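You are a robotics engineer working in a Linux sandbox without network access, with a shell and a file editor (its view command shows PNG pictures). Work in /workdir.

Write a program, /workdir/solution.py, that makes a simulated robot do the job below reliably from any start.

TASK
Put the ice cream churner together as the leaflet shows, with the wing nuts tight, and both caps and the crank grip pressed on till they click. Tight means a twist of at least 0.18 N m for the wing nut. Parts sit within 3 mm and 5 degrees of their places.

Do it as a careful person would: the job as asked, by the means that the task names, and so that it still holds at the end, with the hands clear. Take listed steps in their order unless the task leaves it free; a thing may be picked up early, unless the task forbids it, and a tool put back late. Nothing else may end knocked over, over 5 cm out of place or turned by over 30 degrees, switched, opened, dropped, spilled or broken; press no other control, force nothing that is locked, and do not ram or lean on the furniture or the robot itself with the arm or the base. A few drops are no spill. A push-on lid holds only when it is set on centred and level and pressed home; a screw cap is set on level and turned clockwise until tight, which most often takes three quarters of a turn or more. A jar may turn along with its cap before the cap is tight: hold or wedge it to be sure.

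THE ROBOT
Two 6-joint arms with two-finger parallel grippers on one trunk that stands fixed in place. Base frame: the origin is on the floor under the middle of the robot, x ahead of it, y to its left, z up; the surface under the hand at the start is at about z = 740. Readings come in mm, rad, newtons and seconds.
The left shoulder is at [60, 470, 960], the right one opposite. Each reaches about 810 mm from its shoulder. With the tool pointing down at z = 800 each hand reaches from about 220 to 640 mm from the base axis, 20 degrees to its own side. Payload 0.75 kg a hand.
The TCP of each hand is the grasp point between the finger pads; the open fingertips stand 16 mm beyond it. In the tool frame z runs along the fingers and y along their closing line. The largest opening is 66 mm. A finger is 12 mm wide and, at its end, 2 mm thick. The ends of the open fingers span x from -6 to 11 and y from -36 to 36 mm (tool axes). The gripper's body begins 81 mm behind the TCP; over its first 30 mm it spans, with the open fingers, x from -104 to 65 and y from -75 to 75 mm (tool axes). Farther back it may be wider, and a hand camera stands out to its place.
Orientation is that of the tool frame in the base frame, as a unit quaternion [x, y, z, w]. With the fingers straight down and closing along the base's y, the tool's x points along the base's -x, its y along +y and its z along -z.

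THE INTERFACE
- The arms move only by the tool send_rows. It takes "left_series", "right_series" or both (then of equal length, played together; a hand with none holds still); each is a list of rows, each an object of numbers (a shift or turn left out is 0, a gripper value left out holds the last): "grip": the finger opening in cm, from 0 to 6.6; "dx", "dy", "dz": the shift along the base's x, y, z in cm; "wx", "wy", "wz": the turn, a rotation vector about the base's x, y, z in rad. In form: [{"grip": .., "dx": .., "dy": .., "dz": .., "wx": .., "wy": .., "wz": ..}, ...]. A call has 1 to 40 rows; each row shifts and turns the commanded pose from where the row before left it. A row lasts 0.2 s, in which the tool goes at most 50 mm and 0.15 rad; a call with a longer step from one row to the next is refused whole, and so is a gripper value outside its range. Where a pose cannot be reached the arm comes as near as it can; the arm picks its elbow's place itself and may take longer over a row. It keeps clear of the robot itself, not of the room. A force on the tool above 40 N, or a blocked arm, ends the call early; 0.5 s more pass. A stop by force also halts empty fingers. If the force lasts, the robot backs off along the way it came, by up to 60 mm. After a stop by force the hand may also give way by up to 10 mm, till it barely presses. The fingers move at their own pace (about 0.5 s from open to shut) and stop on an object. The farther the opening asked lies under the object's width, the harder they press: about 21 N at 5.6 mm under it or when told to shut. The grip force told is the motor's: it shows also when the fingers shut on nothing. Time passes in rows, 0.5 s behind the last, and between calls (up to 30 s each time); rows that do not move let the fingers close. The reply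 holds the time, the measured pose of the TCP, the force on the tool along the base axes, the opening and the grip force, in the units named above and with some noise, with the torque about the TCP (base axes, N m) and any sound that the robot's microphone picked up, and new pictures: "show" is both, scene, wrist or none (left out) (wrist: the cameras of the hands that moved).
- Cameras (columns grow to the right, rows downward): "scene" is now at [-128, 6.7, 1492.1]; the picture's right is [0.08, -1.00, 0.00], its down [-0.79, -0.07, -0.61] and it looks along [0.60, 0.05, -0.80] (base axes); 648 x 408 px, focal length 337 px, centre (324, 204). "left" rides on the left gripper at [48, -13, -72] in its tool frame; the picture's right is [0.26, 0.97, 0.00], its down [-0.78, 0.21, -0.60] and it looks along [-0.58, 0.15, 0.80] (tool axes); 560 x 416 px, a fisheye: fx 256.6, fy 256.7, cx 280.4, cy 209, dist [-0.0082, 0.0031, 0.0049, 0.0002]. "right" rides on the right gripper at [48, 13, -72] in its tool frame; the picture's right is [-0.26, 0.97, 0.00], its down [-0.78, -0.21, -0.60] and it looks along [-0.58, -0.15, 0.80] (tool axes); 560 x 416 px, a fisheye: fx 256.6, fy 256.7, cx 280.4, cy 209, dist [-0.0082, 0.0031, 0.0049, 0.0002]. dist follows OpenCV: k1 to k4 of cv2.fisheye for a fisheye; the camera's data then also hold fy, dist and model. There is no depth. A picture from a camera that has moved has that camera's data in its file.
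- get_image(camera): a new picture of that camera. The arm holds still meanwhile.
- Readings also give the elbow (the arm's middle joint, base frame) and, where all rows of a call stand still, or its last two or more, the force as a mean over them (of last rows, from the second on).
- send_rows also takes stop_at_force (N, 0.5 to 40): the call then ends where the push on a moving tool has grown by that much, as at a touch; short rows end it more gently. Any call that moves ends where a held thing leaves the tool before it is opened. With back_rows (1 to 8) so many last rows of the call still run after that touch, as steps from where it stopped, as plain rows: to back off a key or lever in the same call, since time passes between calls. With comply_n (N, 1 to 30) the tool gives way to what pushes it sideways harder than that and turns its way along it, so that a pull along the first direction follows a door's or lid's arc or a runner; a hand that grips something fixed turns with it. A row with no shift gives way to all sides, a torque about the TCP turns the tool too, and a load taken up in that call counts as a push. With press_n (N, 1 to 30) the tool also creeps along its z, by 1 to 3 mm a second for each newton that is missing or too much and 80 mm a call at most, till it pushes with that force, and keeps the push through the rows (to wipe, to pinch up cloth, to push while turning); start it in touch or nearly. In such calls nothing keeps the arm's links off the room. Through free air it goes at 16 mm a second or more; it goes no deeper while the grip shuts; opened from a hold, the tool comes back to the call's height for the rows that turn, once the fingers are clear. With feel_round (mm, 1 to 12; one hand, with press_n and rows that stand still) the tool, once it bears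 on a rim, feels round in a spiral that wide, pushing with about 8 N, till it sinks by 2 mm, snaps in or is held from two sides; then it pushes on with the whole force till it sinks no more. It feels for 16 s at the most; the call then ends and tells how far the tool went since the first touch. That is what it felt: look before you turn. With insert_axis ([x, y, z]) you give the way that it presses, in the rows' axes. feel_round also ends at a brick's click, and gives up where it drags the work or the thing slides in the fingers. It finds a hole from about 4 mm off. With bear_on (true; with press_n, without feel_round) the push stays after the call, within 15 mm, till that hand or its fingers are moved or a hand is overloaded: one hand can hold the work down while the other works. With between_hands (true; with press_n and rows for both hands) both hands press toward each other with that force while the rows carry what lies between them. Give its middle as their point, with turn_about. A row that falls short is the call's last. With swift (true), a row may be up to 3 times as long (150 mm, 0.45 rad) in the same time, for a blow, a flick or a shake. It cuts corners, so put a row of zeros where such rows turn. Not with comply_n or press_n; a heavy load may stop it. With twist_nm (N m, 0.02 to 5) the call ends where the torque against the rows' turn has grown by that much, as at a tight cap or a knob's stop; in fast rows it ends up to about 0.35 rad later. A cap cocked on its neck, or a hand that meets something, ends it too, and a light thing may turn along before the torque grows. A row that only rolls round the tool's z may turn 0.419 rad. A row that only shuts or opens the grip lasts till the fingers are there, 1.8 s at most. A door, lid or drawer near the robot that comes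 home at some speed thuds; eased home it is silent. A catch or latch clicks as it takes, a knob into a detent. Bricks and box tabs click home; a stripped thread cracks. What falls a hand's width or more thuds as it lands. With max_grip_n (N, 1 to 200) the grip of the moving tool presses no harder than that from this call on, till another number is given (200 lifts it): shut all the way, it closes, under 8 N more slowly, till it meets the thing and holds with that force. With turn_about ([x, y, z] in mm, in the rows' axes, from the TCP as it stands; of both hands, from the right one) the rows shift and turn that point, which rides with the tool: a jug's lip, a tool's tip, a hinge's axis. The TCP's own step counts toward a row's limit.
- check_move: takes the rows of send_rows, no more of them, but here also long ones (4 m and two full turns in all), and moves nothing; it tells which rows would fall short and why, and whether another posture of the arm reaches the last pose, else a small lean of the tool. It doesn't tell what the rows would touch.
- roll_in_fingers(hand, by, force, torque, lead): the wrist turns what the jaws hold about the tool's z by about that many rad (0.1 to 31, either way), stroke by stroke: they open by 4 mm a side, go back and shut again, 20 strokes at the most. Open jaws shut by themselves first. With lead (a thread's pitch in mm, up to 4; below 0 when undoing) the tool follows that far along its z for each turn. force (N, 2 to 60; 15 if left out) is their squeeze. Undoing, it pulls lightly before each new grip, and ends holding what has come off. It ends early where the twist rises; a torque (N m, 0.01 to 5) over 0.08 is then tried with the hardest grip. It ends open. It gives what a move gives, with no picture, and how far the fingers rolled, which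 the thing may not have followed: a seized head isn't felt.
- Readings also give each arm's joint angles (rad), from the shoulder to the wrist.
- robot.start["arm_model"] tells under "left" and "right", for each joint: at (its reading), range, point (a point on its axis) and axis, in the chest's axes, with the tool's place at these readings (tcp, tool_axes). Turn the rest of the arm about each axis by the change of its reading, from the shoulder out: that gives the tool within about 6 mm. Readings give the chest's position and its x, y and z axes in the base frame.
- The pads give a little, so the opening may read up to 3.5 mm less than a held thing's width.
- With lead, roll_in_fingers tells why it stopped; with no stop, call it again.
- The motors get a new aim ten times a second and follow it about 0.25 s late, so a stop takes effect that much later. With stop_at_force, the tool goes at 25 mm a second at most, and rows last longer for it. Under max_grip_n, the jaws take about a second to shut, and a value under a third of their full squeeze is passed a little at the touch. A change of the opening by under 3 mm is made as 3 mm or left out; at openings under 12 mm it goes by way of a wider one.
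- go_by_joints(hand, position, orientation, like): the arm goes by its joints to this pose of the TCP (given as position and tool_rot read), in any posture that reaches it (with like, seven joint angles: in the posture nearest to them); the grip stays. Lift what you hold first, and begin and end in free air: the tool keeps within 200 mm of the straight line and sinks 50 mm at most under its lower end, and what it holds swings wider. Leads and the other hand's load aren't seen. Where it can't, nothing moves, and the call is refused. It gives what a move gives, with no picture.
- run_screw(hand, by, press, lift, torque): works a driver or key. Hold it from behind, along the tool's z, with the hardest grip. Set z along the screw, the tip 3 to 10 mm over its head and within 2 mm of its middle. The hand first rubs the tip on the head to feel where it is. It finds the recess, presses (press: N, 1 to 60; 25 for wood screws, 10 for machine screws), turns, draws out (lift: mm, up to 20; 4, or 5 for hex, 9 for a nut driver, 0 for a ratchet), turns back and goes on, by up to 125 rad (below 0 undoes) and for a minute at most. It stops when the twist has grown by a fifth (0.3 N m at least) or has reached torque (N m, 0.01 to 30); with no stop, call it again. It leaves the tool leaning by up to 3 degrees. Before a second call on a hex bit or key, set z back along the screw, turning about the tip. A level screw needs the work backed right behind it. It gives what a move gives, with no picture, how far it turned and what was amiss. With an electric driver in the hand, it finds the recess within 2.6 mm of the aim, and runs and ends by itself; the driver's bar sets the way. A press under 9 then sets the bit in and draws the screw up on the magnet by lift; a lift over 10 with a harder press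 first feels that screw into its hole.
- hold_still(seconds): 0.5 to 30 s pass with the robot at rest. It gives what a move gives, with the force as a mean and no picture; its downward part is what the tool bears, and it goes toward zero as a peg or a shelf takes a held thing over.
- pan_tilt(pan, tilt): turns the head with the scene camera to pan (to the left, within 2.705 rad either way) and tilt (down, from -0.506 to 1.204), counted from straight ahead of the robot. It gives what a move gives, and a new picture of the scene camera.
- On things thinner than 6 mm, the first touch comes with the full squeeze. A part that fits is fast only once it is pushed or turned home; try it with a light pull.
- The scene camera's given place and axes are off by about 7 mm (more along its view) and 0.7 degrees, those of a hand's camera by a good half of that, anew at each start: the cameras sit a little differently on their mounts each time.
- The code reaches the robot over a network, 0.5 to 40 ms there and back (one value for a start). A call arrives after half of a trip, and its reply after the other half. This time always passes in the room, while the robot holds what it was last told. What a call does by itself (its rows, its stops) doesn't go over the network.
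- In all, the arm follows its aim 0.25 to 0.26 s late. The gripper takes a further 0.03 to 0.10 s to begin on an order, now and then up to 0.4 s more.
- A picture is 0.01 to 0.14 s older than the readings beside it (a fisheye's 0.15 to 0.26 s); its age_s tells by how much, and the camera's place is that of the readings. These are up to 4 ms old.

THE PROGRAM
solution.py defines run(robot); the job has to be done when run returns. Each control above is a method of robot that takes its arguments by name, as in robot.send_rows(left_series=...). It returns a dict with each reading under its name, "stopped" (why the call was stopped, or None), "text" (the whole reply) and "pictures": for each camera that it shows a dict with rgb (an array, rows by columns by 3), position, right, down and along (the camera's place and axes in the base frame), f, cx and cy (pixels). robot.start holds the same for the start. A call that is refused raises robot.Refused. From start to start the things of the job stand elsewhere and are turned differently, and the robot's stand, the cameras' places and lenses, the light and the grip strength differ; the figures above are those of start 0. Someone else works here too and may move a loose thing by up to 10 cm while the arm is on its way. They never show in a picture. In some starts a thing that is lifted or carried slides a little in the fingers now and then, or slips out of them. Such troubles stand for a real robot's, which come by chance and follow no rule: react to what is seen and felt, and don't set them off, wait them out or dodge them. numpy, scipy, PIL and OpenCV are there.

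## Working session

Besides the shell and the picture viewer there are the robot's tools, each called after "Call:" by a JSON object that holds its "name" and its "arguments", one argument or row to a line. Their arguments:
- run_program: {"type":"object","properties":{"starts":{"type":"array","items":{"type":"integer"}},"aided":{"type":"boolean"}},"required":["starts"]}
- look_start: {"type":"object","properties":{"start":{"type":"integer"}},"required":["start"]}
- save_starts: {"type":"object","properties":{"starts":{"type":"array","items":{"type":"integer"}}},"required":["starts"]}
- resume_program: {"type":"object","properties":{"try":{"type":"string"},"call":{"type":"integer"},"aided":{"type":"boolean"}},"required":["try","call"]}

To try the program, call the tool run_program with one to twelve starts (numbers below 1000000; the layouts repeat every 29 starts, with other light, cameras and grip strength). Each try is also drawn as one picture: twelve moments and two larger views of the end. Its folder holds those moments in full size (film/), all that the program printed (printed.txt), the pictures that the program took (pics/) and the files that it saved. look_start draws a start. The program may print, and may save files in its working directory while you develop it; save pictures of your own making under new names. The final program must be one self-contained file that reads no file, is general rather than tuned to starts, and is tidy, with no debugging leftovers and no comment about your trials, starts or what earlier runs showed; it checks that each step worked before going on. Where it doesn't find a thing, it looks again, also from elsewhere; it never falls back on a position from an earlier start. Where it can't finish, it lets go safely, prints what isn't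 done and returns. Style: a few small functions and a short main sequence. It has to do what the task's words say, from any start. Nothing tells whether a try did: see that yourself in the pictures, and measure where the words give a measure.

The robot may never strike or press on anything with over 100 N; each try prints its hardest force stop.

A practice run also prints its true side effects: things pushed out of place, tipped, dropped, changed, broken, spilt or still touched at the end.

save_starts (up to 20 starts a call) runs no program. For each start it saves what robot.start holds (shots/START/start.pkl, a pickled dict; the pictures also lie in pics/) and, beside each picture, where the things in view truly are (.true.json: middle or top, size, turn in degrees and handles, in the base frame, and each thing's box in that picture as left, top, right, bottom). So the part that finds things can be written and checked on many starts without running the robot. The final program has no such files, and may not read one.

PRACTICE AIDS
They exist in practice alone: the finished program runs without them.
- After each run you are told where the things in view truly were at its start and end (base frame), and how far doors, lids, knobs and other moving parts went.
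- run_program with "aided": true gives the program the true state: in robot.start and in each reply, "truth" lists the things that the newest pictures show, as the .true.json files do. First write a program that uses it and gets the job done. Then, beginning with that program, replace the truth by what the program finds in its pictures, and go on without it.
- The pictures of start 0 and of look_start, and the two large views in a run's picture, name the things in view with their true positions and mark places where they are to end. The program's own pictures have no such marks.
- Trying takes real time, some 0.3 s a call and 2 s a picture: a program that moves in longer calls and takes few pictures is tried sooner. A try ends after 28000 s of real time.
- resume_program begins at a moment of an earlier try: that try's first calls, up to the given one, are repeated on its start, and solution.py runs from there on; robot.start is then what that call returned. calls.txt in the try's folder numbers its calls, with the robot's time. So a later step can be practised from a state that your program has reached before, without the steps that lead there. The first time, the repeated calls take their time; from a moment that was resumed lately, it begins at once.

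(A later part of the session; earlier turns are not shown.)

Call:
{"name": "run_program", "arguments": {
  "starts": [32,37,39,41]
}}

```text
start 32: the program ran to its end; ended at 3170 s after 1128 calls; force stops 0; side effects: none; picture: runs/041_start32/film.png
truly, at the start (base frame, mm): churn tub middle [445.0, -30.0, 823.0], turned -89.0 degrees; cold pack middle [595.0, 269.0, 789.0], turned -143.0 degrees; cold pack middle [570.0, 487.0, 789.0], turned 95.0 degrees; cold pack middle [248.0, 373.0, 789.0], turned 20.0 degrees; cold pack middle [262.0, 29.0, 789.0], turned -119.0 degrees; churn can middle [466.0, 315.0, 797.0], turned -102.0 degrees; churn dasher middle [602.0, -60.0, 826.0], turned 44.0 degrees; churn lid middle [299.0, 240.0, 753.0], turned -140.0 degrees; churn bridge middle [537.0, -271.0, 768.0], turned 104.0 degrees; small gear middle [265.0, -372.0, 750.0], turned 60.0 degrees; large gear middle [375.0, -345.0, 754.0], turned 110.0 degrees; wing nut middle [350.0, -167.0, 746.0], turned 12.0 degrees; wing nut middle [313.0, -255.0, 746.0], turned 50.0 degrees; white shaft cap middle [298.0, -201.0, 748.0], turned 88.0 degrees; black axle cap middle [249.0, -190.0, 748.0], turned -158.0 degrees; wooden crank grip middle [304.0, -114.0, 749.0], turned -51.0 degrees
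truly, at the end (base frame, mm): churn tub middle [281.0, -39.0, 823.0], turned -26.0 degrees; cold pack middle [297.0, -88.0, 801.0], turned -71.0 degrees; cold pack middle [330.0, -23.0, 801.0], turned 19.0 degrees; cold pack middle [232.0, -55.0, 801.0], turned -163.0 degrees; cold pack middle [265.0, 10.0, 801.0], turned 109.0 degrees; churn can middle [281.0, -39.0, 809.0], turned -140.0 degrees; churn dasher middle [281.0, -39.0, 842.0], turned -28.0 degrees; churn lid middle [281.0, -39.0, 875.0], turned 29.0 degrees; churn bridge middle [292.0, -16.0, 908.0], turned 153.0 degrees; small gear middle [265.0, -372.0, 750.0], turned 60.0 degrees; large gear middle [375.0, -345.0, 754.0], turned 110.0 degrees; wing nut middle [200.0, 1.0, 907.0], turned -162.0 degrees; wing nut middle [362.0, -79.0, 907.0], turned -174.0 degrees; white shaft cap middle [298.0, -201.0, 748.0], turned 88.0 degrees; black axle cap middle [249.0, -190.0, 748.0], turned -158.0 degrees; wooden crank grip middle [502.0, -523.0, 763.0], turned 110.0 degrees
 [-0.42 -0.68 -0.17  0.    0.01 -0.69] 2
  see 900 nut 0.36 [-0.08  0.19  0.28  0.   -0.02  4.23]
Trying again: the nut is not on its stud. @ 900
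  churner 0.47 [-0.11  1.3  -0.27  0.03  0.01  0.41] 2
  see 911 nut 0.35 [-0.91 -0.71 -1.81 -0.54  3.02  0.07]
  see 911 nut 0.37 [-0.54 -0.66 -6.59  0.6   1.23  4.44]
  churner 0.45 [-0.35 -0.61  0.43  0.05 -0.02 -0.  ] 3
stock [('large gear', 0.6), ('small gear', 0.52), ('rest', 0.69), ('grip', 0.54), ('white cap', 0.56), ('black cap', 0.62)]
STATE 948 real 2602 s cpu 236 s
  churner 0.45 [ 0.42  0.8  -0.37  0.05  0.01  0.08] 2
  see 955 nut 0.37 [ 0.23 -0.21 -1.13  3.4  -2.13 -3.85]
  see 955 nut 0.37 [ -0.22  -0.73  -6.31  -0.4    0.3  -10.46]
Trying again: the nut is not to be seen. @ 955
  churner 0.47 [-0.04 -0.99  1.16  0.06  0.01 -0.04] 3
stock [('large gear', 0.64), ('small gear', 0.53), ('rest', 0.57), ('grip', 0.55), ('white cap', 0.54), ('black cap', 0.54)]
STATE 992 real 2741 s cpu 273 s
  churner 0.45 [-0.06  1.03 -0.18  0.04  0.03 -0.01] 2
  see 998 nut 0.36 [-0.42 -0.72 -1.31  0.09  2.09 -2.7 ]
  see 998 nut 0.41 [-0.23 -0.82 -6.14  0.51  1.34 10.27]
Trying again: the nut is not to be seen. @ 998
  churner 0.46 [-0.21 -0.74  0.27  0.02 -0.02 -0.25] 3
stock [('large gear', 0.64), ('small gear', 0.58), ('rest', 0.7), ('grip', 0.54), ('white cap', 0.56), ('black cap', 0.63)]
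STATE 1035 real 2887 s cpu 308 s
  churner 0.45 [ 0.14  0.63 -0.18  0.04  0.01  0.29] 2
  see 1042 nut 0.36 [-0.85 -0.67 -1.69 -1.76  3.97 -8.72]
  see 1042 nut 0.36 [ 0.45  0.07 -6.3   4.37 -2.42  2.04]
Trying again: the nut is not to be seen. @ 1042
  churner 0.48 [-0.05 -0.96  0.25  0.02 -0.02 -0.23] 1
stock [('large gear', 0.57), ('small gear', 0.54), ('rest', 0.68), ('grip', 0.52), ('white cap', 0.56), ('black cap', 0.62)]
STATE 1079 real 3037 s cpu 347 s
  churner 0.46 [-0.23  0.93 -0.1   0.03 -0.    0.22] 2
  see 1085 nut 0.35 [  0.33  -0.55  -1.73   0.48  -1.56 -12.1 ]
  see 1085 nut 0.35 [ 0.36 -0.58 -6.66  0.31 -1.61  1.21]
Trying again: the nut is not to be seen. @ 1085
  churner 0.48 [ 0.15 -0.66  0.7   0.05  0.01  0.17] 3
stock [('large gear', 0.64), ('small gear', 0.56), ('rest', 0.6), ('grip', 0.57), ('white cap', 0.53), ('black cap', 0.5)]
STATE 1122 real 3180 s cpu 384 s
  churner 0.43 [ 0.19  0.47 -0.3   0.04  0.01 -0.27] 2
  see 1128 nut 0.39 [-0.4  -0.54 -1.59  0.85  1.36 -7.92]
  see 1128 nut 0.4 [ -0.43  -0.68  -6.58  -0.73   1.37 -10.59]
Trying again: the nut is not to be seen. @ 1128
GAVE UP (dev limit)

start 37: the program ran to its end; ended at 611 s after 281 calls; force stops 0; side effects: ch nut1 is still touched; picture: runs/041_start37/film.png
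truly, at the start (base frame, mm): churn tub middle [421.0, 41.0, 823.0], turned 179.0 degrees; cold pack middle [608.0, 540.0, 789.0], turned -13.0 degrees; cold pack middle [616.0, 402.0, 789.0], turned -91.0 degrees; cold pack middle [483.0, 354.0, 789.0], turned 8.0 degrees; cold pack middle [340.0, 407.0, 789.0], turned 21.0 degrees; churn can middle [480.0, 547.0, 797.0], turned 169.0 degrees; churn dasher middle [451.0, 205.0, 826.0], turned -69.0 degrees; churn lid middle [588.0, 220.0, 753.0], turned -68.0 degrees; churn bridge middle [616.0, -294.0, 766.0], turned -20.0 degrees; small gear middle [433.0, -306.0, 750.0], turned 50.0 degrees; large gear middle [627.0, 59.0, 754.0], turned 174.0 degrees; wing nut middle [556.0, -34.0, 746.0], turned -59.0 degrees; wing nut middle [431.0, -113.0, 746.0], turned 45.0 degrees; white shaft cap middle [367.0, -98.0, 748.0], turned -79.0 degrees; black axle cap middle [337.0, -269.0, 748.0], turned 174.0 degrees; wooden crank grip middle [354.0, -171.0, 749.0], turned -177.0 degrees
truly, at the end (base frame, mm): churn tub middle [421.0, 41.0, 823.0], turned 179.0 degrees; cold pack middle [608.0, 540.0, 789.0], turned -13.0 degrees; cold pack middle [616.0, 402.0, 789.0], turned -91.0 degrees; cold pack middle [483.0, 354.0, 789.0], turned 8.0 degrees; cold pack middle [340.0, 407.0, 789.0], turned 21.0 degrees; churn can middle [480.0, 547.0, 797.0], turned 169.0 degrees; churn dasher middle [451.0, 205.0, 826.0], turned -69.0 degrees; churn lid middle [588.0, 220.0, 753.0], turned -68.0 degrees; churn bridge middle [616.0, -294.0, 766.0], turned -20.0 degrees; small gear middle [433.0, -306.0, 750.0], turned 50.0 degrees; large gear middle [627.0, 59.0, 754.0], turned 174.0 degrees; wing nut middle [556.0, -34.0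, 746.0], turned -59.0 degrees; wing nut middle [441.0, -106.0, 763.0], turned 38.0 degrees; white shaft cap middle [481.0, -478.0, 748.0], turned 90.0 degrees; black axle cap middle [337.0, -269.0, 748.0], turned 174.0 degrees; wooden crank grip middle [355.0, -346.0, 763.0], turned 96.0 degrees
16]
  see 142 nut 0.71 [ 0.74  0.63  0.18 -6.72  7.28  1.87]
  shut 32.9 34.0 [0.5  0.53 0.34] 5.3
  hold 149 0.74 [-0.29  0.04 -0.19 -6.75  7.83  0.57] 32.9
Trying again: the nut sits askew in the fingers. @ 149
STATE 157 real 458 s cpu 87 s
site [360. -70.] -0.6 ['nut']
carry 157 nut right 31.72 [ 438.43 -106.17  746.16]
  see 160 nut 0.7 [ 1.31  0.91  0.21 -6.81  7.2  -0.  ]
  shut 32.9 34.0 [-0.89  0.28  0.32] 6.8
  hold 168 0.75 [-1.25  0.03  0.23 -5.85  7.29 -2.42] 32.9
Trying again: the nut sits askew in the fingers. @ 168
STATE 176 real 492 s cpu 93 s
site [360. -70.] -0.6 ['nut']
carry 176 nut right 31.52 [ 440.06 -105.8   746.16]
  see 179 nut 0.68 [ 0.98  0.85  0.16 -6.78  7.49  0.42]
  shut 32.9 34.0 [-1.49 -0.03  0.23] 5.0
  hold 189 0.77 [-0.81  0.16  0.1  -5.97  6.89 -3.4 ] 32.9
Trying again: the nut sits askew in the fingers. @ 189
STATE 197 real 530 s cpu 98 s
site [360. -70.] -0.6 ['nut']
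carry 197 nut right 31.53 [ 442.96 -103.89  746.16]
  see 200 nut 0.69 [ 0.37  0.68  0.08 -6.63  7.52  1.62]
  shut 32.9 34.0 [-0.49 -0.46  0.03] 7.0
  hold 207 0.76 [-0.78 -0.04 -0.01 -5.67  7.03 -2.27] 32.9
Trying again: the nut sits askew in the fingers. @ 207
STATE 215 real 566 s cpu 104 s
site [360. -70.] -0.6 ['nut']
carry 215 nut right 31.53 [ 443.9  -102.59  746.16]
  see 218 nut 0.61 [ 0.83  0.95  0.11 -6.78  7.64  0.47]
  shut 32.9 34.0 [ 0.54 -0.57  0.78] 7.3
  hold 226 0.76 [-0.42  0.02 -0.16 -6.58  8.11 -0.45] 32.9
Trying again: the nut sits askew in the fingers. @ 226
STATE 234 real 599 s cpu 110 s
site [360. -70.] -0.6 ['nut']
carry 234 nut right 31.54 [ 445.97 -100.49  746.16]
  see 237 nut 0.67 [-1.6  -1.47  0.24  5.32 -6.13  3.76]
  shut 32.8 34.0 [-0.57 -0.88  0.07] 7.1
  hold 244 0.78 [-0.52  0.05 -0.46  6.14 -7.12 -2.53] 32.8
Trying again: the nut sits askew in the fingers. @ 244
STATE 252 real 628 s cpu 115 s
site [360. -70.] -0.6 ['nut']
carry 252 nut right 31.75 [ 445.66 -100.62  746.16]
  see 255 nut 0.69 [-0.48 -0.18  0.17  6.74 -6.58 -6.12]
  shut 33.1 34.0 [0.38 0.47 0.24] 4.5
  hold 263 0.8 [ 0.31  0.8   0.27  6.7  -7.25 -0.63] 32.9
Trying again: the nut sits askew in the fingers. @ 263
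STATE 271 real 659 s cpu 120 s
site [360. -70.] -0.6 ['nut']
carry 271 nut right 31.54 [ 445.39 -100.79  746.16]
  see 274 nut 0.68 [-1.2  -0.91  0.29  5.41 -6.28  0.13]
  shut 32.9 34.0 [ 0.28 -0.34  0.18] 7.0
  hold 281 0.76 [ 0.02  0.53 -0.16  5.72 -6.88 -2.49] 32.8
Trying again: the nut sits askew in the fingers. @ 281
GAVE UP (dev limit)

start 39: the program ran to its end; ended at 1730 s after 743 calls; force stops 0; side effects: none; picture: runs/041_start39/film.png
truly, at the start (base frame, mm): churn tub middle [437.0, -128.0, 823.0], turned -90.0 degrees; cold pack middle [372.0, 352.0, 789.0], turned 145.0 degrees; cold pack middle [689.0, 146.0, 789.0], turned 104.0 degrees; cold pack middle [667.0, 314.0, 789.0], turned 119.0 degrees; cold pack middle [564.0, 79.0, 789.0], turned 80.0 degrees; churn can middle [472.0, 188.0, 797.0], turned 167.0 degrees; churn dasher middle [430.0, 72.0, 826.0], turned 104.0 degrees; churn lid middle [275.0, 22.0, 753.0], turned 3.0 degrees; churn bridge middle [477.0, -554.0, 759.0], turned -3.0 degrees; small gear middle [300.0, -77.0, 750.0], turned 30.0 degrees; large gear middle [295.0, -456.0, 754.0], turned -97.0 degrees; wing nut middle [319.0, -615.0, 746.0], turned 6.0 degrees; wing nut middle [295.0, -254.0, 746.0], turned 126.0 degrees; white shaft cap middle [451.0, -308.0, 748.0], turned 83.0 degrees; black axle cap middle [559.0, -268.0, 748.0], turned -156.0 degrees; wooden crank grip middle [329.0, -347.0, 749.0], turned 106.0 degrees
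truly, at the end (base frame, mm): churn tub middle [338.0, -67.0, 823.0], turned -50.0 degrees; cold pack middle [343.0, -16.0, 801.0], turned 85.0 degrees; cold pack middle [336.0, -119.0, 801.0], turned -93.0 degrees; cold pack middle [390.0, -72.0, 801.0], turned -5.0 degrees; cold pack middle [286.0, -63.0, 801.0], turned 174.0 degrees; churn can middle [339.0, -67.0, 809.0], turned 155.0 degrees; churn dasher middle [339.0, -67.0, 842.0], turned 130.0 degrees; churn lid middle [339.0, -67.0, 875.0], turned 32.0 degrees; churn bridge middle [319.0, -84.0, 908.0], turned -50.0 degrees; small gear middle [298.0, 131.0, 750.0], turned -172.0 degrees; large gear middle [295.0, -456.0, 754.0], turned -97.0 degrees; wing nut middle [396.0, -136.0, 907.0], turned 168.0 degrees; wing nut middle [303.0, -256.0, 746.0], turned 120.0 degrees; white shaft cap middle [451.0, -308.0, 748.0], turned 83.0 degrees; black axle cap middle [559.0, -268.0, 748.0], turned -156.0 degrees; wooden crank grip middle [329.0, -347.0, 749.0], turned 106.0 degrees
4 [ 0.35 -0.81  0.03  7.12  5.36 -2.57]
  shut 33.0 34.0 [ 0.04 -0.47  0.5 ] 5.0
  hold 587 0.53 [ 0.45 -1.18 -0.15  7.97  6.24 -4.83] 33.0
Trying again: the nut sits askew in the fingers. @ 587
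STATE 595 real 1562 s cpu 126 s
carry 595 nut right 31.6 [ 300.99 -252.4   746.16]
  see 598 nut 0.53 [ 0.71 -0.49  0.02  7.67  5.44 -2.31]
  shut 36.8 34.0 [0.16 0.26 0.36] 4.0
  hold 605 0.51 [  0.55   0.62 -23.65   8.55   5.56  -0.19] 0.0
  hold 607 0.06 [-1.06  3.1  -0.56  7.59  2.02 -2.11] 0.0
Trying again: the nut is not seen in the fingers. @ 607
  churner 0.43 [-0.49  0.61 -0.13  0.03 -0.01 -0.25] 3
stock [('large gear', 0.65), ('small gear', 0.6), ('rest', 0.66), ('grip', 0.64), ('white cap', 0.54), ('black cap', 0.61), ('nut', 0.68)]
STATE 647 real 1687 s cpu 140 s
carry 647 nut right 31.6 [ 301.11 -253.56  746.16]
  see 650 nut 0.53 [ 0.66  0.68 -0.01  7.77  5.35 -0.97]
  shut 46.0 34.0 [0.68 0.71 0.38] 4.4
Trying again: the fingers missed the nut. @ 656
STATE 659 real 1713 s cpu 142 s
carry 659 nut right 31.6 [ 301.76 -252.86  746.16]
  see 662 nut 0.54 [-0.32  0.04  0.08  7.43  5.15 -1.26]
  shut 54.0 34.0 [-0.91 -0.08  0.36] 3.7
Trying again: the fingers missed the nut. @ 670
STATE 673 real 1735 s cpu 145 s
carry 673 nut right 31.6 [ 301.45 -252.84  746.16]
  see 676 nut 0.58 [ 0.42  0.01 -0.27  8.08  5.57 -0.73]
  shut 51.8 34.0 [0.99 0.06 0.3 ] 3.9
Trying again: the fingers missed the nut. @ 683
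STATE 686 real 1755 s cpu 147 s
carry 686 nut right 31.6 [ 301.83 -252.76  746.16]
  see 689 nut 0.54 [-0.15  0.26 -0.12  7.58  5.32 -1.42]
  shut 46.5 34.0 [ 0.25 -0.05  0.56] 4.4
Trying again: the fingers missed the nut. @ 695
STATE 698 real 1773 s cpu 149 s
carry 698 nut right 31.6 [ 301.71 -252.55  746.16]
  see 701 nut 0.54 [ 0.02 -0.1   0.    8.07  5.58 -1.02]
  shut 32.0 34.0 [ 0.68 -0.03  0.43] 5.2
  hold 708 0.54 [  0.56  -2.77  -0.05  10.67   6.79 -11.98] 32.2
Trying again: the nut sits askew in the fingers. @ 708
STATE 716 real 1807 s cpu 152 s
carry 716 nut right 31.6 [ 302.86 -251.65  746.16]
  see 719 nut 0.57 [ 0.26 -0.91 -0.05  8.14  5.68 -3.44]
  shut 33.0 34.0 [-0.48  0.22  0.42] 4.6
  hold 726 0.5 [ 0.09 -1.11 -0.02  9.57  6.73 -4.94] 32.8
Trying again: the nut sits askew in the fingers. @ 726
STATE 734 real 1837 s cpu 155 s
carry 734 nut right 31.97 [ 304.48 -251.79  746.16]
  see 737 nut 0.55 [ 1.51 -0.69 -0.01  8.36  5.34 -3.06]
  shut 52.5 34.0 [ 0.36 -0.1   0.57] 3.3
Trying again: the fingers missed the nut. @ 743
GAVE UP (dev limit)

start 41: the program ran to its end; ended at 2103 s after 635 calls; force stops 0; side effects: none; picture: runs/041_start41/film.png
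truly, at the start (base frame, mm): churn tub middle [428.0, 1.0, 823.0], turned -81.0 degrees; cold pack middle [618.0, 412.0, 789.0], turned -33.0 degrees; cold pack middle [476.0, 270.0, 789.0], turned 111.0 degrees; cold pack middle [417.0, 386.0, 789.0], turned 8.0 degrees; cold pack middle [623.0, 237.0, 789.0], turned 11.0 degrees; churn can middle [272.0, 267.0, 797.0], turned -88.0 degrees; churn dasher middle [313.0, 406.0, 826.0], turned -71.0 degrees; churn lid middle [270.0, 142.0, 753.0], turned 7.0 degrees; churn bridge middle [542.0, -240.0, 768.0], turned -93.0 degrees; small gear middle [568.0, 21.0, 750.0], turned -38.0 degrees; large gear middle [454.0, -447.0, 754.0], turned 150.0 degrees; wing nut middle [397.0, -147.0, 746.0], turned 76.0 degrees; wing nut middle [311.0, -140.0, 746.0], turned -9.0 degrees; white shaft cap middle [197.0, -366.0, 748.0], turned -25.0 degrees; black axle cap middle [244.0, -168.0, 748.0], turned 77.0 degrees; wooden crank grip middle [421.0, -281.0, 749.0], turned -169.0 degrees
truly, at the end (base frame, mm): churn tub middle [292.0, -25.0, 823.0], turned -33.0 degrees; cold pack middle [618.0, 412.0, 789.0], turned -33.0 degrees; cold pack middle [291.0, -40.0, 795.0], turned -109.0 degrees; cold pack middle [281.0, 27.0, 801.0], turned 101.0 degrees; cold pack middle [623.0, 237.0, 789.0], turned 11.0 degrees; churn can middle [272.0, 267.0, 797.0], turned -88.0 degrees; churn dasher middle [313.0, 406.0, 826.0], turned -71.0 degrees; churn lid middle [270.0, 142.0, 753.0], turned 7.0 degrees; churn bridge middle [542.0, -240.0, 768.0], turned -93.0 degrees; large gear middle [454.0, -447.0, 754.0], turned 150.0 degrees; wing nut middle [397.0, -147.0, 746.0], turned 76.0 degrees; wing nut middle [311.0, -140.0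, 746.0], turned -9.0 degrees; black axle cap middle [244.0, -168.0, 748.0], turned 77.0 degrees; wooden crank grip middle [421.0, -281.0, 749.0], turned -169.0 degrees; wooden rest middle [524.0, -253.0, 747.0], turned -89.0 degrees; leaflet middle [734.0, -71.0, 873.0], turned -85.0 degrees
ee 549 pack 0.18 [ -2.56   6.01  -0.99   0.08  -0.37 -16.49]
  see 549 pack 0.16 [ -1.14 -15.35 -10.26  -1.66  -7.49  10.61]
Trying again: the pack is not to be seen. @ 549
  churner 0.4 [ 0.38 -0.74  0.44  0.01 -0.02 -0.39] 3
stock [('pack', 0.55), ('pack', 0.53), ('large gear', 0.51), ('lid', 0.64), ('bridge', 0.59), ('can', 0.46), ('dasher', 0.47), ('small gear', 0.51), ('rest', 0.62), ('grip', 0.64), ('black cap', 0.54), ('nut', 0.57), ('nut', 0.51), ('white cap', 0.51)]
STATE 586 real 1915 s cpu 397 s
  churner 0.43 [-0.46  0.7  -0.24  0.01  0.    0.38] 2
  see 592 pack 0.19 [ 0.86 -0.28  4.33  4.83 -3.14 -8.38]
  see 592 pack 0.2 [-3.   -6.05 -0.99  0.4  -1.06 -7.02]
  see 592 pack 0.2 [-1.65  1.54 -2.85 -1.1   2.75  2.62]
  see 592 pack 0.21 [-0.63 -2.88 -0.4  -4.58 -0.21  0.55]
  see 592 pack 0.22 [ 7.98 -6.22 -5.35 -4.55 -7.56 -3.05]
  see 592 pack 0.24 [-2.7  -4.48 -5.56 -3.98 -1.01 -3.46]
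  see 592 pack 0.12 [ 24.5    0.25   0.96   1.11  -3.53 -21.71]
  see 592 pack 0.13 [ 5.46 -6.09 -4.59 -5.01 -6.56  1.62]
  see 592 pack 0.25 [-3.37  1.9  -0.75 -0.4  -0.68  5.52]
  see 592 pack 0.21 [-2.18  0.02 -5.21 -0.42 -2.54  4.97]
  see 592 pack 0.19 [ -3.03   2.98  -1.09   0.    -1.32 -13.63]
  see 592 pack 0.15 [ -2.65 -16.77   3.94   2.47   4.97  10.86]
Trying again: the pack is not to be seen. @ 592
  churner 0.39 [ 0.45 -1.21  0.51  0.   -0.04 -0.1 ] 3
stock [('pack', 0.6), ('pack', 0.5), ('large gear', 0.48), ('lid', 0.64), ('bridge', 0.61), ('can', 0.45), ('dasher', 0.5), ('small gear', 0.49), ('rest', 0.66), ('grip', 0.61), ('black cap', 0.57), ('nut', 0.59), ('nut', 0.54), ('white cap', 0.49)]
STATE 629 real 2035 s cpu 416 s
  churner 0.41 [-0.56  1.15 -0.11  0.    0.    0.06] 2
  see 635 pack 0.19 [-3.66 -4.95  2.94  0.92 -0.69 -7.02]
  see 635 pack 0.22 [ 1.14  0.48  3.32  4.15 -3.99 -1.27]
  see 635 pack 0.21 [-1.43  1.36  1.64  4.94 -0.34 -9.2 ]
  see 635 pack 0.2 [-0.48 -2.71 -0.11 -3.92 -0.11  0.31]
  see 635 pack 0.25 [-4.99 -3.   -3.18 -1.98  4.32 -1.55]
  see 635 pack 0.21 [-0.71 -4.03 -2.97 -2.66  1.11 -2.43]
  see 635 pack 0.18 [  9.28  -5.21  -0.79  -2.12   5.6  -16.77]
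  see 635 pack 0.17 [ 1.5  -1.38 -0.02  0.69 -1.67 -3.07]
  see 635 pack 0.25 [-3.03 -0.28 -1.01 -1.3  -0.26  6.49]
  see 635 pack 0.24 [ 0.31  0.22 -6.13 -2.02 -4.19  2.87]
  see 635 pack 0.17 [ -6.59 -19.97  -3.23  -2.87  -3.26  13.08]
  see 635 pack 0.18 [ -5.95 -16.18  -2.16  -0.44  -2.75  11.74]
Trying again: the pack is not to be seen. @ 635
GAVE UP (dev limit)
```

```bash
cd /workdir
grep -n -v "^  over\|^  sink" runs/041_start32/printed.txt | sed -n 1,200p | cut -c1-170 | tail -150
```

```text
56:  hold 189 0.67 [-0.6  -0.58 -0.12 -0.29  0.34  0.06] 21.4
57:  home [-1.48 -1.12  1.78 -0.44  0.45  0.08]
58:  churner 0.49 [ 0.12 -0.24 -0.26  0.02  0.   -0.12] 1
59:  see 193 pack 0.73 [1.7  0.66 0.09 0.   0.01 0.82]
60:STATE 193 real 607 s cpu 103 s
61:carry 193 pack left 0.33 [569.47 492.67 789.5 ]
62:  see 197 pack 0.59 [ 0.9   0.33 -1.31  0.12  0.01  0.13]
63:  shut 21.4 21 [0.53 0.15 1.63] 32.5
64:Trying again: stopped in row 5 (left hand): the held thing left the tool; the commanded pose is now the measured one. @ 204
65:  churner 0.48 [ 0.92  0.41  0.27 -0.   -0.01 -0.08] 3
66:stock [('pack', 0.62), ('pack', 0.61), ('pack', 0.54), ('large gear', 0.56), ('lid', 0.72), ('bridge', 0.58), ('can', 0.44), ('dasher', 0.49), ('small gear', 0.54), ('
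67:STATE 245 real 717 s cpu 114 s
68:carry 245 pack left 0.33 [566.23 495.68 788.3 ]
69:  see 248 pack 0.63 [-0.5  -0.27 -0.27  0.05  0.01 -0.5 ]
70:  shut 21.4 21 [-0.49  0.63  1.77] 33.3
71:  hold 255 0.6 [-0.21  0.32  0.43 -0.35 -0.1  -0.32] 21.4
72:  hold 258 0.64 [  2.07   4.76 -12.32   2.02  -1.52  -1.63] 20.9
73:  hold 260 0.63 [ 0.04  0.65 -1.    0.57  0.12 -0.35] 20.9
74:  churner 0.63 [ 0.28 -0.43 -0.13  0.01 -0.    0.12] 1
75:  see 260 tub 0.64 [-0.03  0.05 -0.19 -0.01 -0.    0.04]
81:  hold 269 0.73 [-0.74  3.41  0.04  1.48  0.23 -0.83] 20.9
82:  home [-0.58  0.69 -0.19  1.08  0.07 -1.1 ]
83:  churner 0.52 [-0.29 -0.6  -0.05  0.02  0.    0.1 ] 1
84:  see 273 pack 0.7 [-0.22  0.15 -0.4   0.01  0.03 -1.47]
85:STATE 273 real 773 s cpu 117 s
86:carry 273 pack left 0.47 [248.1  375.47 789.5 ]
87:  see 277 pack 0.71 [-0.03  0.73 -0.23 -0.    0.12  0.07]
88:  shut 21.4 21 [0.86 0.67 0.22] 32.9
89:  hold 285 0.68 [-0.34  1.25  0.88  0.04  0.91 -0.63] 21.4
90:  hold 288 0.62 [-0.3   0.42 -0.35  0.26  0.21  0.04] 21.4
91:  churner 0.62 [-0.22  0.67 -0.05  0.    0.01 -0.33] 1
92:  see 288 tub 0.58 [0.05 0.25 0.15 0.03 0.05 0.15]
98:  hold 297 0.66 [ 0.41 -0.9   0.25 -0.55 -0.27 -0.05] 21.4
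99:  home [-0.18 -2.12  0.34 -0.7  -0.06 -0.3 ]
100:  churner 0.52 [-0.29 -0.69 -0.02  0.01 -0.01 -0.19] 1
101:  see 301 pack 0.75 [-0.13 -0.3   0.69 -0.03 -0.03 -0.19]
102:STATE 301 real 832 s cpu 119 s
103:carry 301 pack left 3.18 [595.96 274.93 789.5 ]
104:  see 305 pack 0.76 [ 0.21 -0.69 -1.73 -0.07  0.08 -0.44]
105:  shut 21.6 21 [-0.08  0.85  0.15] 33.1
106:  hold 312 0.63 [-1.99  2.15 -0.48 -0.06 -0.09  3.32] 21.6
107:  hold 316 0.63 [ 0.49  0.08 -0.13  0.06 -0.24 -0.13] 21.6
108:  hold 318 0.65 [-0.4  -0.04  0.2  -0.04  0.23 -0.  ] 21.6
109:  churner 0.63 [-0.1   0.7  -0.    0.01  0.    0.53] 1
110:  see 318 tub 0.63 [-0.04  0.12  0.32  0.01 -0.01 -0.01]
117:  hold 329 0.72 [ 0.03 -0.34 -0.05 -0.22 -0.02 -0.04] 21.6
118:  home [-1.03 -0.93  0.41 -0.66 -0.08 -0.51]
119:  churner 0.49 [-0.46  0.04 -0.24 -0.01 -0.   -0.44] 1
120:  see 333 pack 0.73 [-0.47 -0.23 -0.76 -0.05  0.02 -0.3 ]
121:STATE 333 real 911 s cpu 122 s
122:carry 333 can left 0.27 [467.01 319.47 797.5 ]
123:  see 337 can 0.69 [ 0.22  0.52 -0.57 -0.01 -0.04 -0.  ]
124:  shut 1.8 2 [0.22 0.38 0.49] 32.9
125:  hold 345 0.68 [ 0.2   0.76 -0.74  0.05 -0.35 -0.81] 1.8
126:  hold 347 0.68 [-0.79  0.17  0.03  0.04  0.39 -0.07] 1.8
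127:  hold 349 0.68 [-0.26  0.12  0.1   0.03  0.15  0.01] 1.8
128:  churner 0.62 [ 0.68  0.34 -0.2   0.01  0.02 -0.08] 1
129:  see 349 tub 0.59 [ 0.08  0.18 -0.66  0.    0.09  0.25]
136:  hold 359 0.71 [ 0.48 -0.03 -0.09 -0.   -0.22  0.52] 1.8
137:  home [ 1.26 -0.84  1.21 -0.12 -0.28  0.57]
138:  churner 0.51 [ 0.67 -0.09 -0.05  0.    0.01  0.2 ] 1
139:  see 363 can 0.73 [ 0.69  0.13  0.13 -0.03 -0.03  0.  ]
140:STATE 363 real 975 s cpu 125 s
141:carry 363 dasher right 1.59 [606.08 -54.45 826.  ]
142:  see 367 dasher 0.53 [-0.06  0.82 -0.07 -0.03  0.02  0.29]
143:  shut 8.3 10 [ 0.75 -0.25  0.08] 33.0
144:  hold 374 0.54 [ 0.26  0.44 -0.8   0.43  0.32 -0.54] 8.5
145:  hold 378 0.41 [ 2.03  1.51 -9.88  0.57 -1.24 -1.79] 8.5
146:  hold 380 0.47 [-2.03 -2.09 -2.56 -0.77  1.05 -3.49] 8.5
147:  churner 0.56 [-0.63 -0.39 -0.16 -0.01 -0.   -0.34] 1
148:  see 380 can 0.59 [-1.17  0.74 -0.3   0.06 -0.    0.01]
156:  hold 391 0.5 [ 1.58 -0.41 -4.62 -0.3   0.01  0.12] 8.5
157:  home [ 1.72 -0.31 -4.   -0.26  0.13 -0.03]
158:  churner 0.49 [ 0.12  0.4  -0.05 -0.    0.    0.08] 2
159:  see 395 dasher 0.53 [ 1.44 -0.57 -0.05  0.   -0.06 -0.06]
160:STATE 395 real 1051 s cpu 128 s
161:carry 395 lid left 0.32 [299.56 242.95 753.  ]
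162:  see 400 lid 0.69 [ 0.69 -0.51 -0.58  0.03 -0.    0.  ]
163:  shut 24.8 25.4 [ 0.91 -1.35  1.47] 33.5
164:  hold 411 0.67 [-0.33  0.23 -0.1  -0.2  -0.67 -0.09] 24.8
165:  HEARD 412  thud
166:stopped in row 18 (left hand): the held thing left the tool; the commanded pose is now the measured one
167:Trying again: stopped in row 18 (left hand): the held thing left the tool; the commanded pose is now the measured one. @ 412
168:  churner 0.5 [ 0.21 -0.19  0.41 -0.02 -0.02  0.  ] 1
169:stock [('large gear', 0.61), ('lid', 0.09), ('bridge', 0.57), ('small gear', 0.58), ('rest', 0.58), ('grip', 0.51), ('white cap', 0.55), ('black cap', 0.61), ('nut', 
170:  found lid 0.71 [296.06 190.83 753.  ] 0.0
171:STATE 453 real 1182 s cpu 142 s
172:carry 453 lid left 0.31 [296.06 190.83 753.  ]
173:  see 456 lid 0.06 [-1.1  -2.62 -0.09 -0.01  0.01 -0.  ]
174:  see 456 lid 0.08 [ 4.56  5.43  0.01 -0.   -0.    0.  ]
175:Trying again: the lid is not where it was. @ 456
176:  churner 0.49 [-0.07  0.03  0.36  0.02  0.01  0.16] 1
177:stock [('large gear', 0.63), ('bridge', 0.57), ('small gear', 0.53), ('rest', 0.56), ('grip', 0.53), ('white cap', 0.56), ('black cap', 0.53), ('nut', 0.64), ('nut', 
178:  found lid 0.67 [297.11 247.47 753.  ] 0.0
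179:STATE 493 real 1285 s cpu 151 s
180:carry 493 lid left 0.32 [297.11 247.47 753.  ]
181:  see 496 lid 0.68 [ 0.92 -0.38 -0.6   0.04  0.02  0.  ]
182:  shut 24.8 25.4 [-0.06  0.38 -0.21] 33.1
183:  hold 503 0.75 [-0.28  0.9   0.1   0.26  0.19 -0.07] 24.8
184:  hold 506 0.6 [-0.1   0.09  0.3  -0.03 -0.63 -0.49] 24.8
185:  hold 508 0.67 [ 0.06 -0.08 -0.39  0.01  1.   -0.04] 24.8
186:  hold 510 0.65 [ 0.02 -0.01 -0.01  0.    0.22 -1.28] 24.8
187:  churner 0.58 [-0.74 -0.23 -0.19 -0.01 -0.   -0.11] 1
188:  see 510 can 0.55 [ 0.18 -0.22 -0.38  0.02 -0.06  0.  ]
196:  hold 521 0.66 [-0.13  0.17  0.38  0.23 -1.66  1.61] 24.8
197:  home [-0.02 -0.46  3.08 -0.05 -1.82  1.61]
199:  hold 523 0.61 [ 0.02  0.01 -0.04  0.08 -0.11  0.47] 24.8
200:  home [-0.57 -0.39  2.45 -0.01 -0.27  0.62]
201:  churner 0.55 [-0.16  0.09  0.14 -0.01  0.   -0.1 ] 1
202:  see 527 lid 0.62 [-0.2  -0.5   1.77 -0.02  0.05  0.  ]
203:STATE 527 real 1357 s cpu 153 s
204:carry 527 bridge right 0.96 [ 543.18 -266.25  766.7 ]
205:  see 532 bridge 0.59 [ 0.89 -0.12  1.31 -0.64  1.19  0.03]
206:  shut 29.4 30 [ 0.19  0.07 -0.1 ] 33.5
207:  hold 540 0.54 [-0.17  0.15 -0.05  0.42 -0.75 -0.24] 29.4
208:Trying again: stopped in row 6 (right hand): the held thing left the tool; the commanded pose is now the measured one. @ 541
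209:  churner 0.47 [ 0.86 -0.14  0.56  0.   -0.02 -0.09] 3
210:stock [('large gear', 0.58), ('bridge', 0.22), ('small gear', 0.54), ('rest', 0.61), ('grip', 0.54), ('white cap', 0.58), ('black cap', 0.63), ('nut', 0.64), ('nut', 
211:  found bridge 0.54 [ 549.4  -259.98  765.51] 0.18
212:STATE 582 real 1489 s cpu 167 s
213:carry 582 bridge right 0.37 [ 549.4  -259.98  765.51]
214:  see 585 bridge 0.6 [-0.45  0.1   2.48 -1.11  1.76 -0.19]
215:  shut 29.4 30 [-1.01  0.23 -1.17] 33.2
216:  hold 593 0.55 [-0.22  0.4  -0.06 -0.   -0.38 -0.01] 29.4
217:  hold 595 0.63 [ 0.04 -0.08  0.17 -0.17  0.29 -0.01] 29.4
218:  hold 597 0.61 [ 0.    0.05 -0.23  0.18 -0.12  0.05] 29.4
219:  hold 599 0.61 [-0.02  0.05  0.03  0.06 -0.01 -0.05] 29.4
220:  churner 0.31 [ 0.15  0.77 -0.21  0.01  0.02  0.27] 2
221:  see 599 tub 0.35 [-0.06 -0.12 -0.21 -0.07  0.04  0.02]
227:  hold 607 0.61 [ 0.05 -0.05  0.07 -0.03  0.1  -0.05] 29.4
228:  home [-0.12 -0.32  0.68 -0.15  0.16 -0.1 ]
229:  churner 0.39 [-0.26  0.01 -0.23 -0.    0.01 -0.23] 2
230:  see 611 bridge 0.46 [-0.4   1.46 -2.58  3.63 -2.    0.1 ]
231:STATE 611 real 1556 s cpu 169 s
232:carry 611 nut right 8.74 [ 317.86 -251.84  746.16]
233:  see 614 nut 0.7 [ 0.73 -0.15  0.03  0.22 -0.17 -0.24]
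234:  shut 32.9 34.0 [ 0.62 -0.18  1.25] 7.3
235:  hold 623 0.62 [-1.17 -1.17 -0.9   6.47 -6.08 -0.77] 32.7
236:  hold 625 0.67 [-0.38 -0.38 -0.14 -0.37 -0.31  3.47] 32.7
237:  see 632 nut 0.56 [-0.49  2.96  0.95 -0.04  0.06  0.93]
238:STATE 632 real 1602 s cpu 173 s
239:carry 632 nut right 0.33 [ 392.47 -520.52  750.95]
240:  see 636 nut 0.53 [ 1.35  1.05  0.13 -0.01 -0.    0.5 ]
241:  shut 12.7 14.0 [ 0.81 -0.7  -0.2 ] 33.6
242:  hold 644 0.59 [-0.05 -0.68 -0.84 -0.46 -0.09  0.21] 12.7
243:  hold 647 0.57 [ 0.44  0.09  0.68  0.29 -0.22  0.  ] 12.7
244:  hold 649 0.6 [-0.2  -0.07 -0.22 -0.33  0.38  0.46] 12.7
245:  hold 651 0.49 [ 0.8   0.02  0.75  0.32 -1.32 -0.51] 12.7
246:  churner 0.38 [-0.58 -0.66 -0.06  0.    0.01 -0.03] 2
247:  see 651 tub 0.47 [-0.21 -0.08 -0.13  0.    0.05  0.05]
```

```bash
cd /workdir; cut -c1-170 runs/041_start41/printed.txt | sed -n 1,110p
```

```text
things [('tub', 0.45), ('pack', 0.55), ('pack', 0.57), ('pack', 0.52), ('pack', 0.51), ('large gear', 0.58), ('lid', 0.64), ('bridge', 0.51), ('can', 0.47), ('dasher', 0.
STATE 113 real 584 s cpu 219 s
site [280. -20.] 2.62 []
drag 10 1 0.17
  see 117 tub 0.45 [-0.09 -0.88  0.06 -0.01  0.01 -0.15]
  shut 7.4 9 [0.37 0.5  0.44] 31.5
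  dragged [10.23 -5.12 -1.68 -0.01 -0.   -0.02]
  see 127 tub 0.47 [ 4.36 -1.97  0.2  -0.01 -0.01 -3.15]
STATE 127 real 628 s cpu 223 s
site [295.88 -28.15] 2.55 []
carry 127 pack left 0.24 [424.48 382.02 789.5 ]
  see 131 pack 0.68 [-0.14  0.2   0.07  0.03  0.16  0.48]
  shut 21.5 21 [ 0.78 -0.06  0.24] 31.9
  hold 142 0.63 [ 0.13  1.33  0.47  0.22  0.57 -0.51] 21.5
  hold 145 0.68 [-0.67  0.28 -0.31  0.17  0.27 -0.18] 21.5
  hold 147 0.71 [ 0.37 -0.09  0.2  -0.05 -0.25 -0.04] 21.5
  hold 149 0.71 [ 0.15 -0.03  0.23 -0.04 -0.04 -0.06] 21.5
  churner 0.55 [-2.05 -0.21  0.51 -0.02  0.03  0.09] 1
  see 149 tub 0.56 [-0.07 -0.08  1.11 -0.08  0.08 -0.07]
  over 82 [ 0.71 -1.42 81.43 -0.39 -0.36 -0.43]
  sink 68.0 [ 0.19  0.03 66.76  0.09 -0.08 -0.09] [-2.0, 1.8, -1.7]
  sink 47.0 [-0.25 -0.62 46.58 -0.06 -0.09 -0.19] [0.4, -0.6, -2.1]
  sink 23.04 [-1.31 -0.03 22.93 -0.1  -0.02 -0.22] [-2.1, 4.2, -1.9]
  sink -0.5 [ 0.45 -1.11  6.04 -0.37 -0.26 -0.22] [-2.4, 4.9, 6.0]
  push [-0.26  0.1   5.85 -0.14 -0.11 -0.2 ]
  hold 160 0.69 [-2.06  0.9  -6.92  0.61  1.01 -0.26] 21.4
  home [-2.33  1.   -1.08  0.47  0.91 -0.46]
  churner 0.46 [-0.    0.28  0.03  0.    0.01 -0.02] 2
  see 164 pack 0.72 [-0.36  0.97  0.25 -0.03  0.01 -0.29]
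STATE 164 real 717 s cpu 230 s
carry 164 pack left 0.32 [482.63 265.4  789.5 ]
  see 167 pack 0.7 [-0.75 -0.97 -0.32 -0.1   0.04  0.05]
  shut 21.4 21 [0.24 0.1  0.41] 32.7
  hold 176 0.65 [-0.3   0.11  0.42 -0.47  0.31  0.28] 21.4
  hold 178 0.65 [-0.24  0.28 -0.18  0.28  0.2  -0.14] 21.4
  churner 0.62 [ 0.82  1.03  0.19  0.01 -0.01  0.02] 1
  see 178 tub 0.6 [ 0.09  0.22  0.41  0.06 -0.02 -0.01]
  over 82 [ 0.21  1.44 82.59  0.42  0.25  0.12]
  sink 68.0 [ 1.03  1.67 66.22  0.3  -0.06  0.01] [1.9, -6.4, -1.2]
  sink 47.0 [-0.17 -9.28 61.65 -1.84 -0.8  -0.39] [-0.5, -0.6, 4.3]
  push [-0.59  0.47 62.59  0.14 -0.22 -0.27]
  hold 187 0.67 [ 1.82  5.7  -4.74  3.65 -1.14 -0.29] 21.5
  over 61 [-0.05  0.63 61.8  -0.04 -0.02  0.18]
  sink 47.0 [ 0.82 -5.22 56.17 -1.01 -0.26 -0.23] [1.8, -7.2, 5.0]
  push [ 1.45  0.05 56.36  0.06 -0.15 -0.22]
  hold 192 0.68 [-0.5   4.45  0.35  2.97  0.37 -0.35] 21.5
Trying again: stopped in row 4 (left hand): the held thing left the tool; the commanded pose is now the measured one. @ 194
  churner 0.41 [ 0.25 -0.   -0.52  0.01  0.03 -0.  ] 2
  see 205 pack 0.18 [ 1.23  3.32  2.25 -0.7  -2.25  5.75]
  see 205 pack 0.18 [-1.4  -7.3   0.29 -1.27 -1.16 -5.02]
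  see 205 pack 0.21 [-3.11 -0.57 -0.9   1.11  0.93 -5.47]
  see 205 pack 0.19 [-2.42 -1.6  -2.99 -2.53  1.45  0.18]
  see 205 pack 0.26 [-8.63 -1.48 -0.16 -0.67  6.63 -1.53]
  see 205 pack 0.23 [ 2.04 -5.48 -4.74 -3.2  -0.14 -2.55]
  see 205 pack 0.18 [  8.4   -4.95  -0.15  -1.51   6.55 -16.94]
  see 205 pack 0.17 [14.61 -7.87 -7.5  -6.13 -9.07 -8.  ]
  see 205 pack 0.22 [-0.55 -3.54 -0.14 -2.04 -1.69  7.78]
  see 205 pack 0.2 [-1.76 -5.66 -2.94 -4.94 -2.55  3.7 ]
  see 205 pack 0.15 [-3.87 -3.16 -1.    0.77  0.75 -4.99]
  see 205 pack 0.16 [ -2.28 -18.32  -7.37  -2.36  -6.72  11.69]
  churner 0.4 [-0.12 -1.01  0.29  0.01 -0.01 -0.14] 3
stock [('pack', 0.58), ('pack', 0.52), ('large gear', 0.44), ('lid', 0.66), ('bridge', 0.56), ('can', 0.45), ('dasher', 0.47), ('small gear', 0.52), ('rest', 0.6), ('grip
  found white cap 0.53 [ 195.65 -369.14  747.5 ] 1.57
STATE 242 real 928 s cpu 260 s
  churner 0.42 [-0.09  0.91 -0.22  0.   -0.    0.27] 2
  see 248 pack 0.19 [-0.57 -7.95  4.05 -0.83 -3.02 -7.51]
  see 248 pack 0.21 [ 0.19 -6.13  1.62 -4.76 -1.6   0.39]
  see 248 pack 0.22 [-1.6   1.54 -4.67  0.22  3.63  2.5 ]
  see 248 pack 0.19 [-0.48 -3.1  -3.18 -3.98 -0.89 -0.18]
  see 248 pack 0.26 [-11.03   0.79   2.58   0.89   7.98   1.57]
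  see 248 pack 0.23 [-0.48 -8.41 -5.47 -5.32 -5.66  3.8 ]
  see 248 pack 0.2 [ 10.28  -5.13  -0.24  -0.79   4.28 -15.12]
  see 248 pack 0.14 [ 5.08 -4.85 -5.24 -3.82 -6.41  0.92]
  see 248 pack 0.23 [-0.3  -2.01 -2.2  -1.95 -1.73  7.29]
  see 248 pack 0.23 [-1.53 -1.96 -5.11 -1.68 -2.24  5.64]
  see 248 pack 0.15 [-4.67 -9.71  0.66  3.07  3.03  5.18]
  see 248 pack 0.18 [ -2.32 -16.1   -3.28  -0.88  -4.1   10.31]
Trying again: the pack is not to be seen. @ 248
  churner 0.39 [-0.21 -1.74  0.95  0.06 -0.01 -0.97] 3
stock [('pack', 0.55), ('pack', 0.51), ('large gear', 0.55), ('lid', 0.58), ('bridge', 0.55), ('can', 0.46), ('dasher', 0.47), ('small gear', 0.46), ('rest', 0.49), ('gri
STATE 285 real 1057 s cpu 276 s
  churner 0.41 [ 0.31  1.65 -0.34 -0.    0.02  0.92] 2
  see 291 pack 0.23 [-5.28 -4.43 -4.22 -1.    3.94 -1.36]
  see 291 pack 0.23 [ 1.44 -1.73 -1.79  1.9   1.06 -4.96]
  see 291 pack 0.18 [-0.87  2.11 -3.98  0.36  3.55  3.49]
  see 291 pack 0.21 [-1.07 -2.44 -1.41 -3.39 -0.14 -0.1 ]
  see 291 pack 0.25 [-7.93 -1.2  -0.1  -0.81  6.47 -1.99]
  see 291 pack 0.21 [-2.32 -3.26 -3.15 -2.32  2.9  -0.71]
  see 291 pack 0.16 [ 8.83 -5.04 -3.54 -4.7  -1.57 -4.77]
  see 291 pack 0.14 [10.67 -4.53 -3.84 -2.53 -4.36 -2.72]
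  see 291 pack 0.27 [-1.9   1.98 -2.4   0.41 -0.15  8.34]
  see 291 pack 0.26 [-0.4  -0.52 -3.    4.48 -1.96  0.64]
  see 291 pack 0.18 [ -9.67 -15.44  -0.46  -0.03   0.16  10.33]
  see 291 pack 0.18 [ -1.93 -16.42  -3.59   1.21  -4.94  14.78]
Trying again: the pack is not to be seen. @ 291
  churner 0.41 [ 0.1  -0.9   0.39 -0.01 -0.03 -0.01] 3
stock [('pack', 0.56), ('pack', 0.49), ('large gear', 0.47), ('lid', 0.6), ('bridge', 0.59), ('can', 0.47), ('dasher', 0.45), ('small gear', 0.48), ('rest', 0.61), ('grip
STATE 328 real 1181 s cpu 295 s
  churner 0.41 [-0.07  1.16 -0.17  0.    0.    0.09] 2
  see 334 pack 0.24 [-0.89 -7.71 -1.73 -5.36 -0.55 -0.35]
  see 334 pack 0.21 [ 0.72 -0.33  3.82  4.16 -3.43 -1.92]
  see 334 pack 0.2 [  3.15  -1.65   0.08 -11.1   -5.65   5.02]
  see 334 pack 0.22 [-0.85 -3.76 -1.11 -4.09 -0.4  -1.05]
  see 334 pack 0.24 [-4.71 -3.3  -2.72 -1.9   4.11 -1.95]
  see 334 pack 0.22 [ 4.29 -5.05 -2.67 -3.   -1.75  0.5 ]
  see 334 pack 0.17 [ 10.72  -6.82  -1.21  -2.66   5.72 -14.95]
  see 334 pack 0.17 [ 7.89 -1.53 -1.52 -2.67 -5.99 -3.98]
  see 334 pack 0.25 [-2.78  1.1  -1.43 -0.26  0.05  7.38]
  see 334 pack 0.2 [ 2.52 -1.79 -7.22 -2.24 -5.52  2.57]
  see 334 pack 0.14 [ -7.05   4.09  -0.66   0.75  -0.59 -12.7 ]
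```

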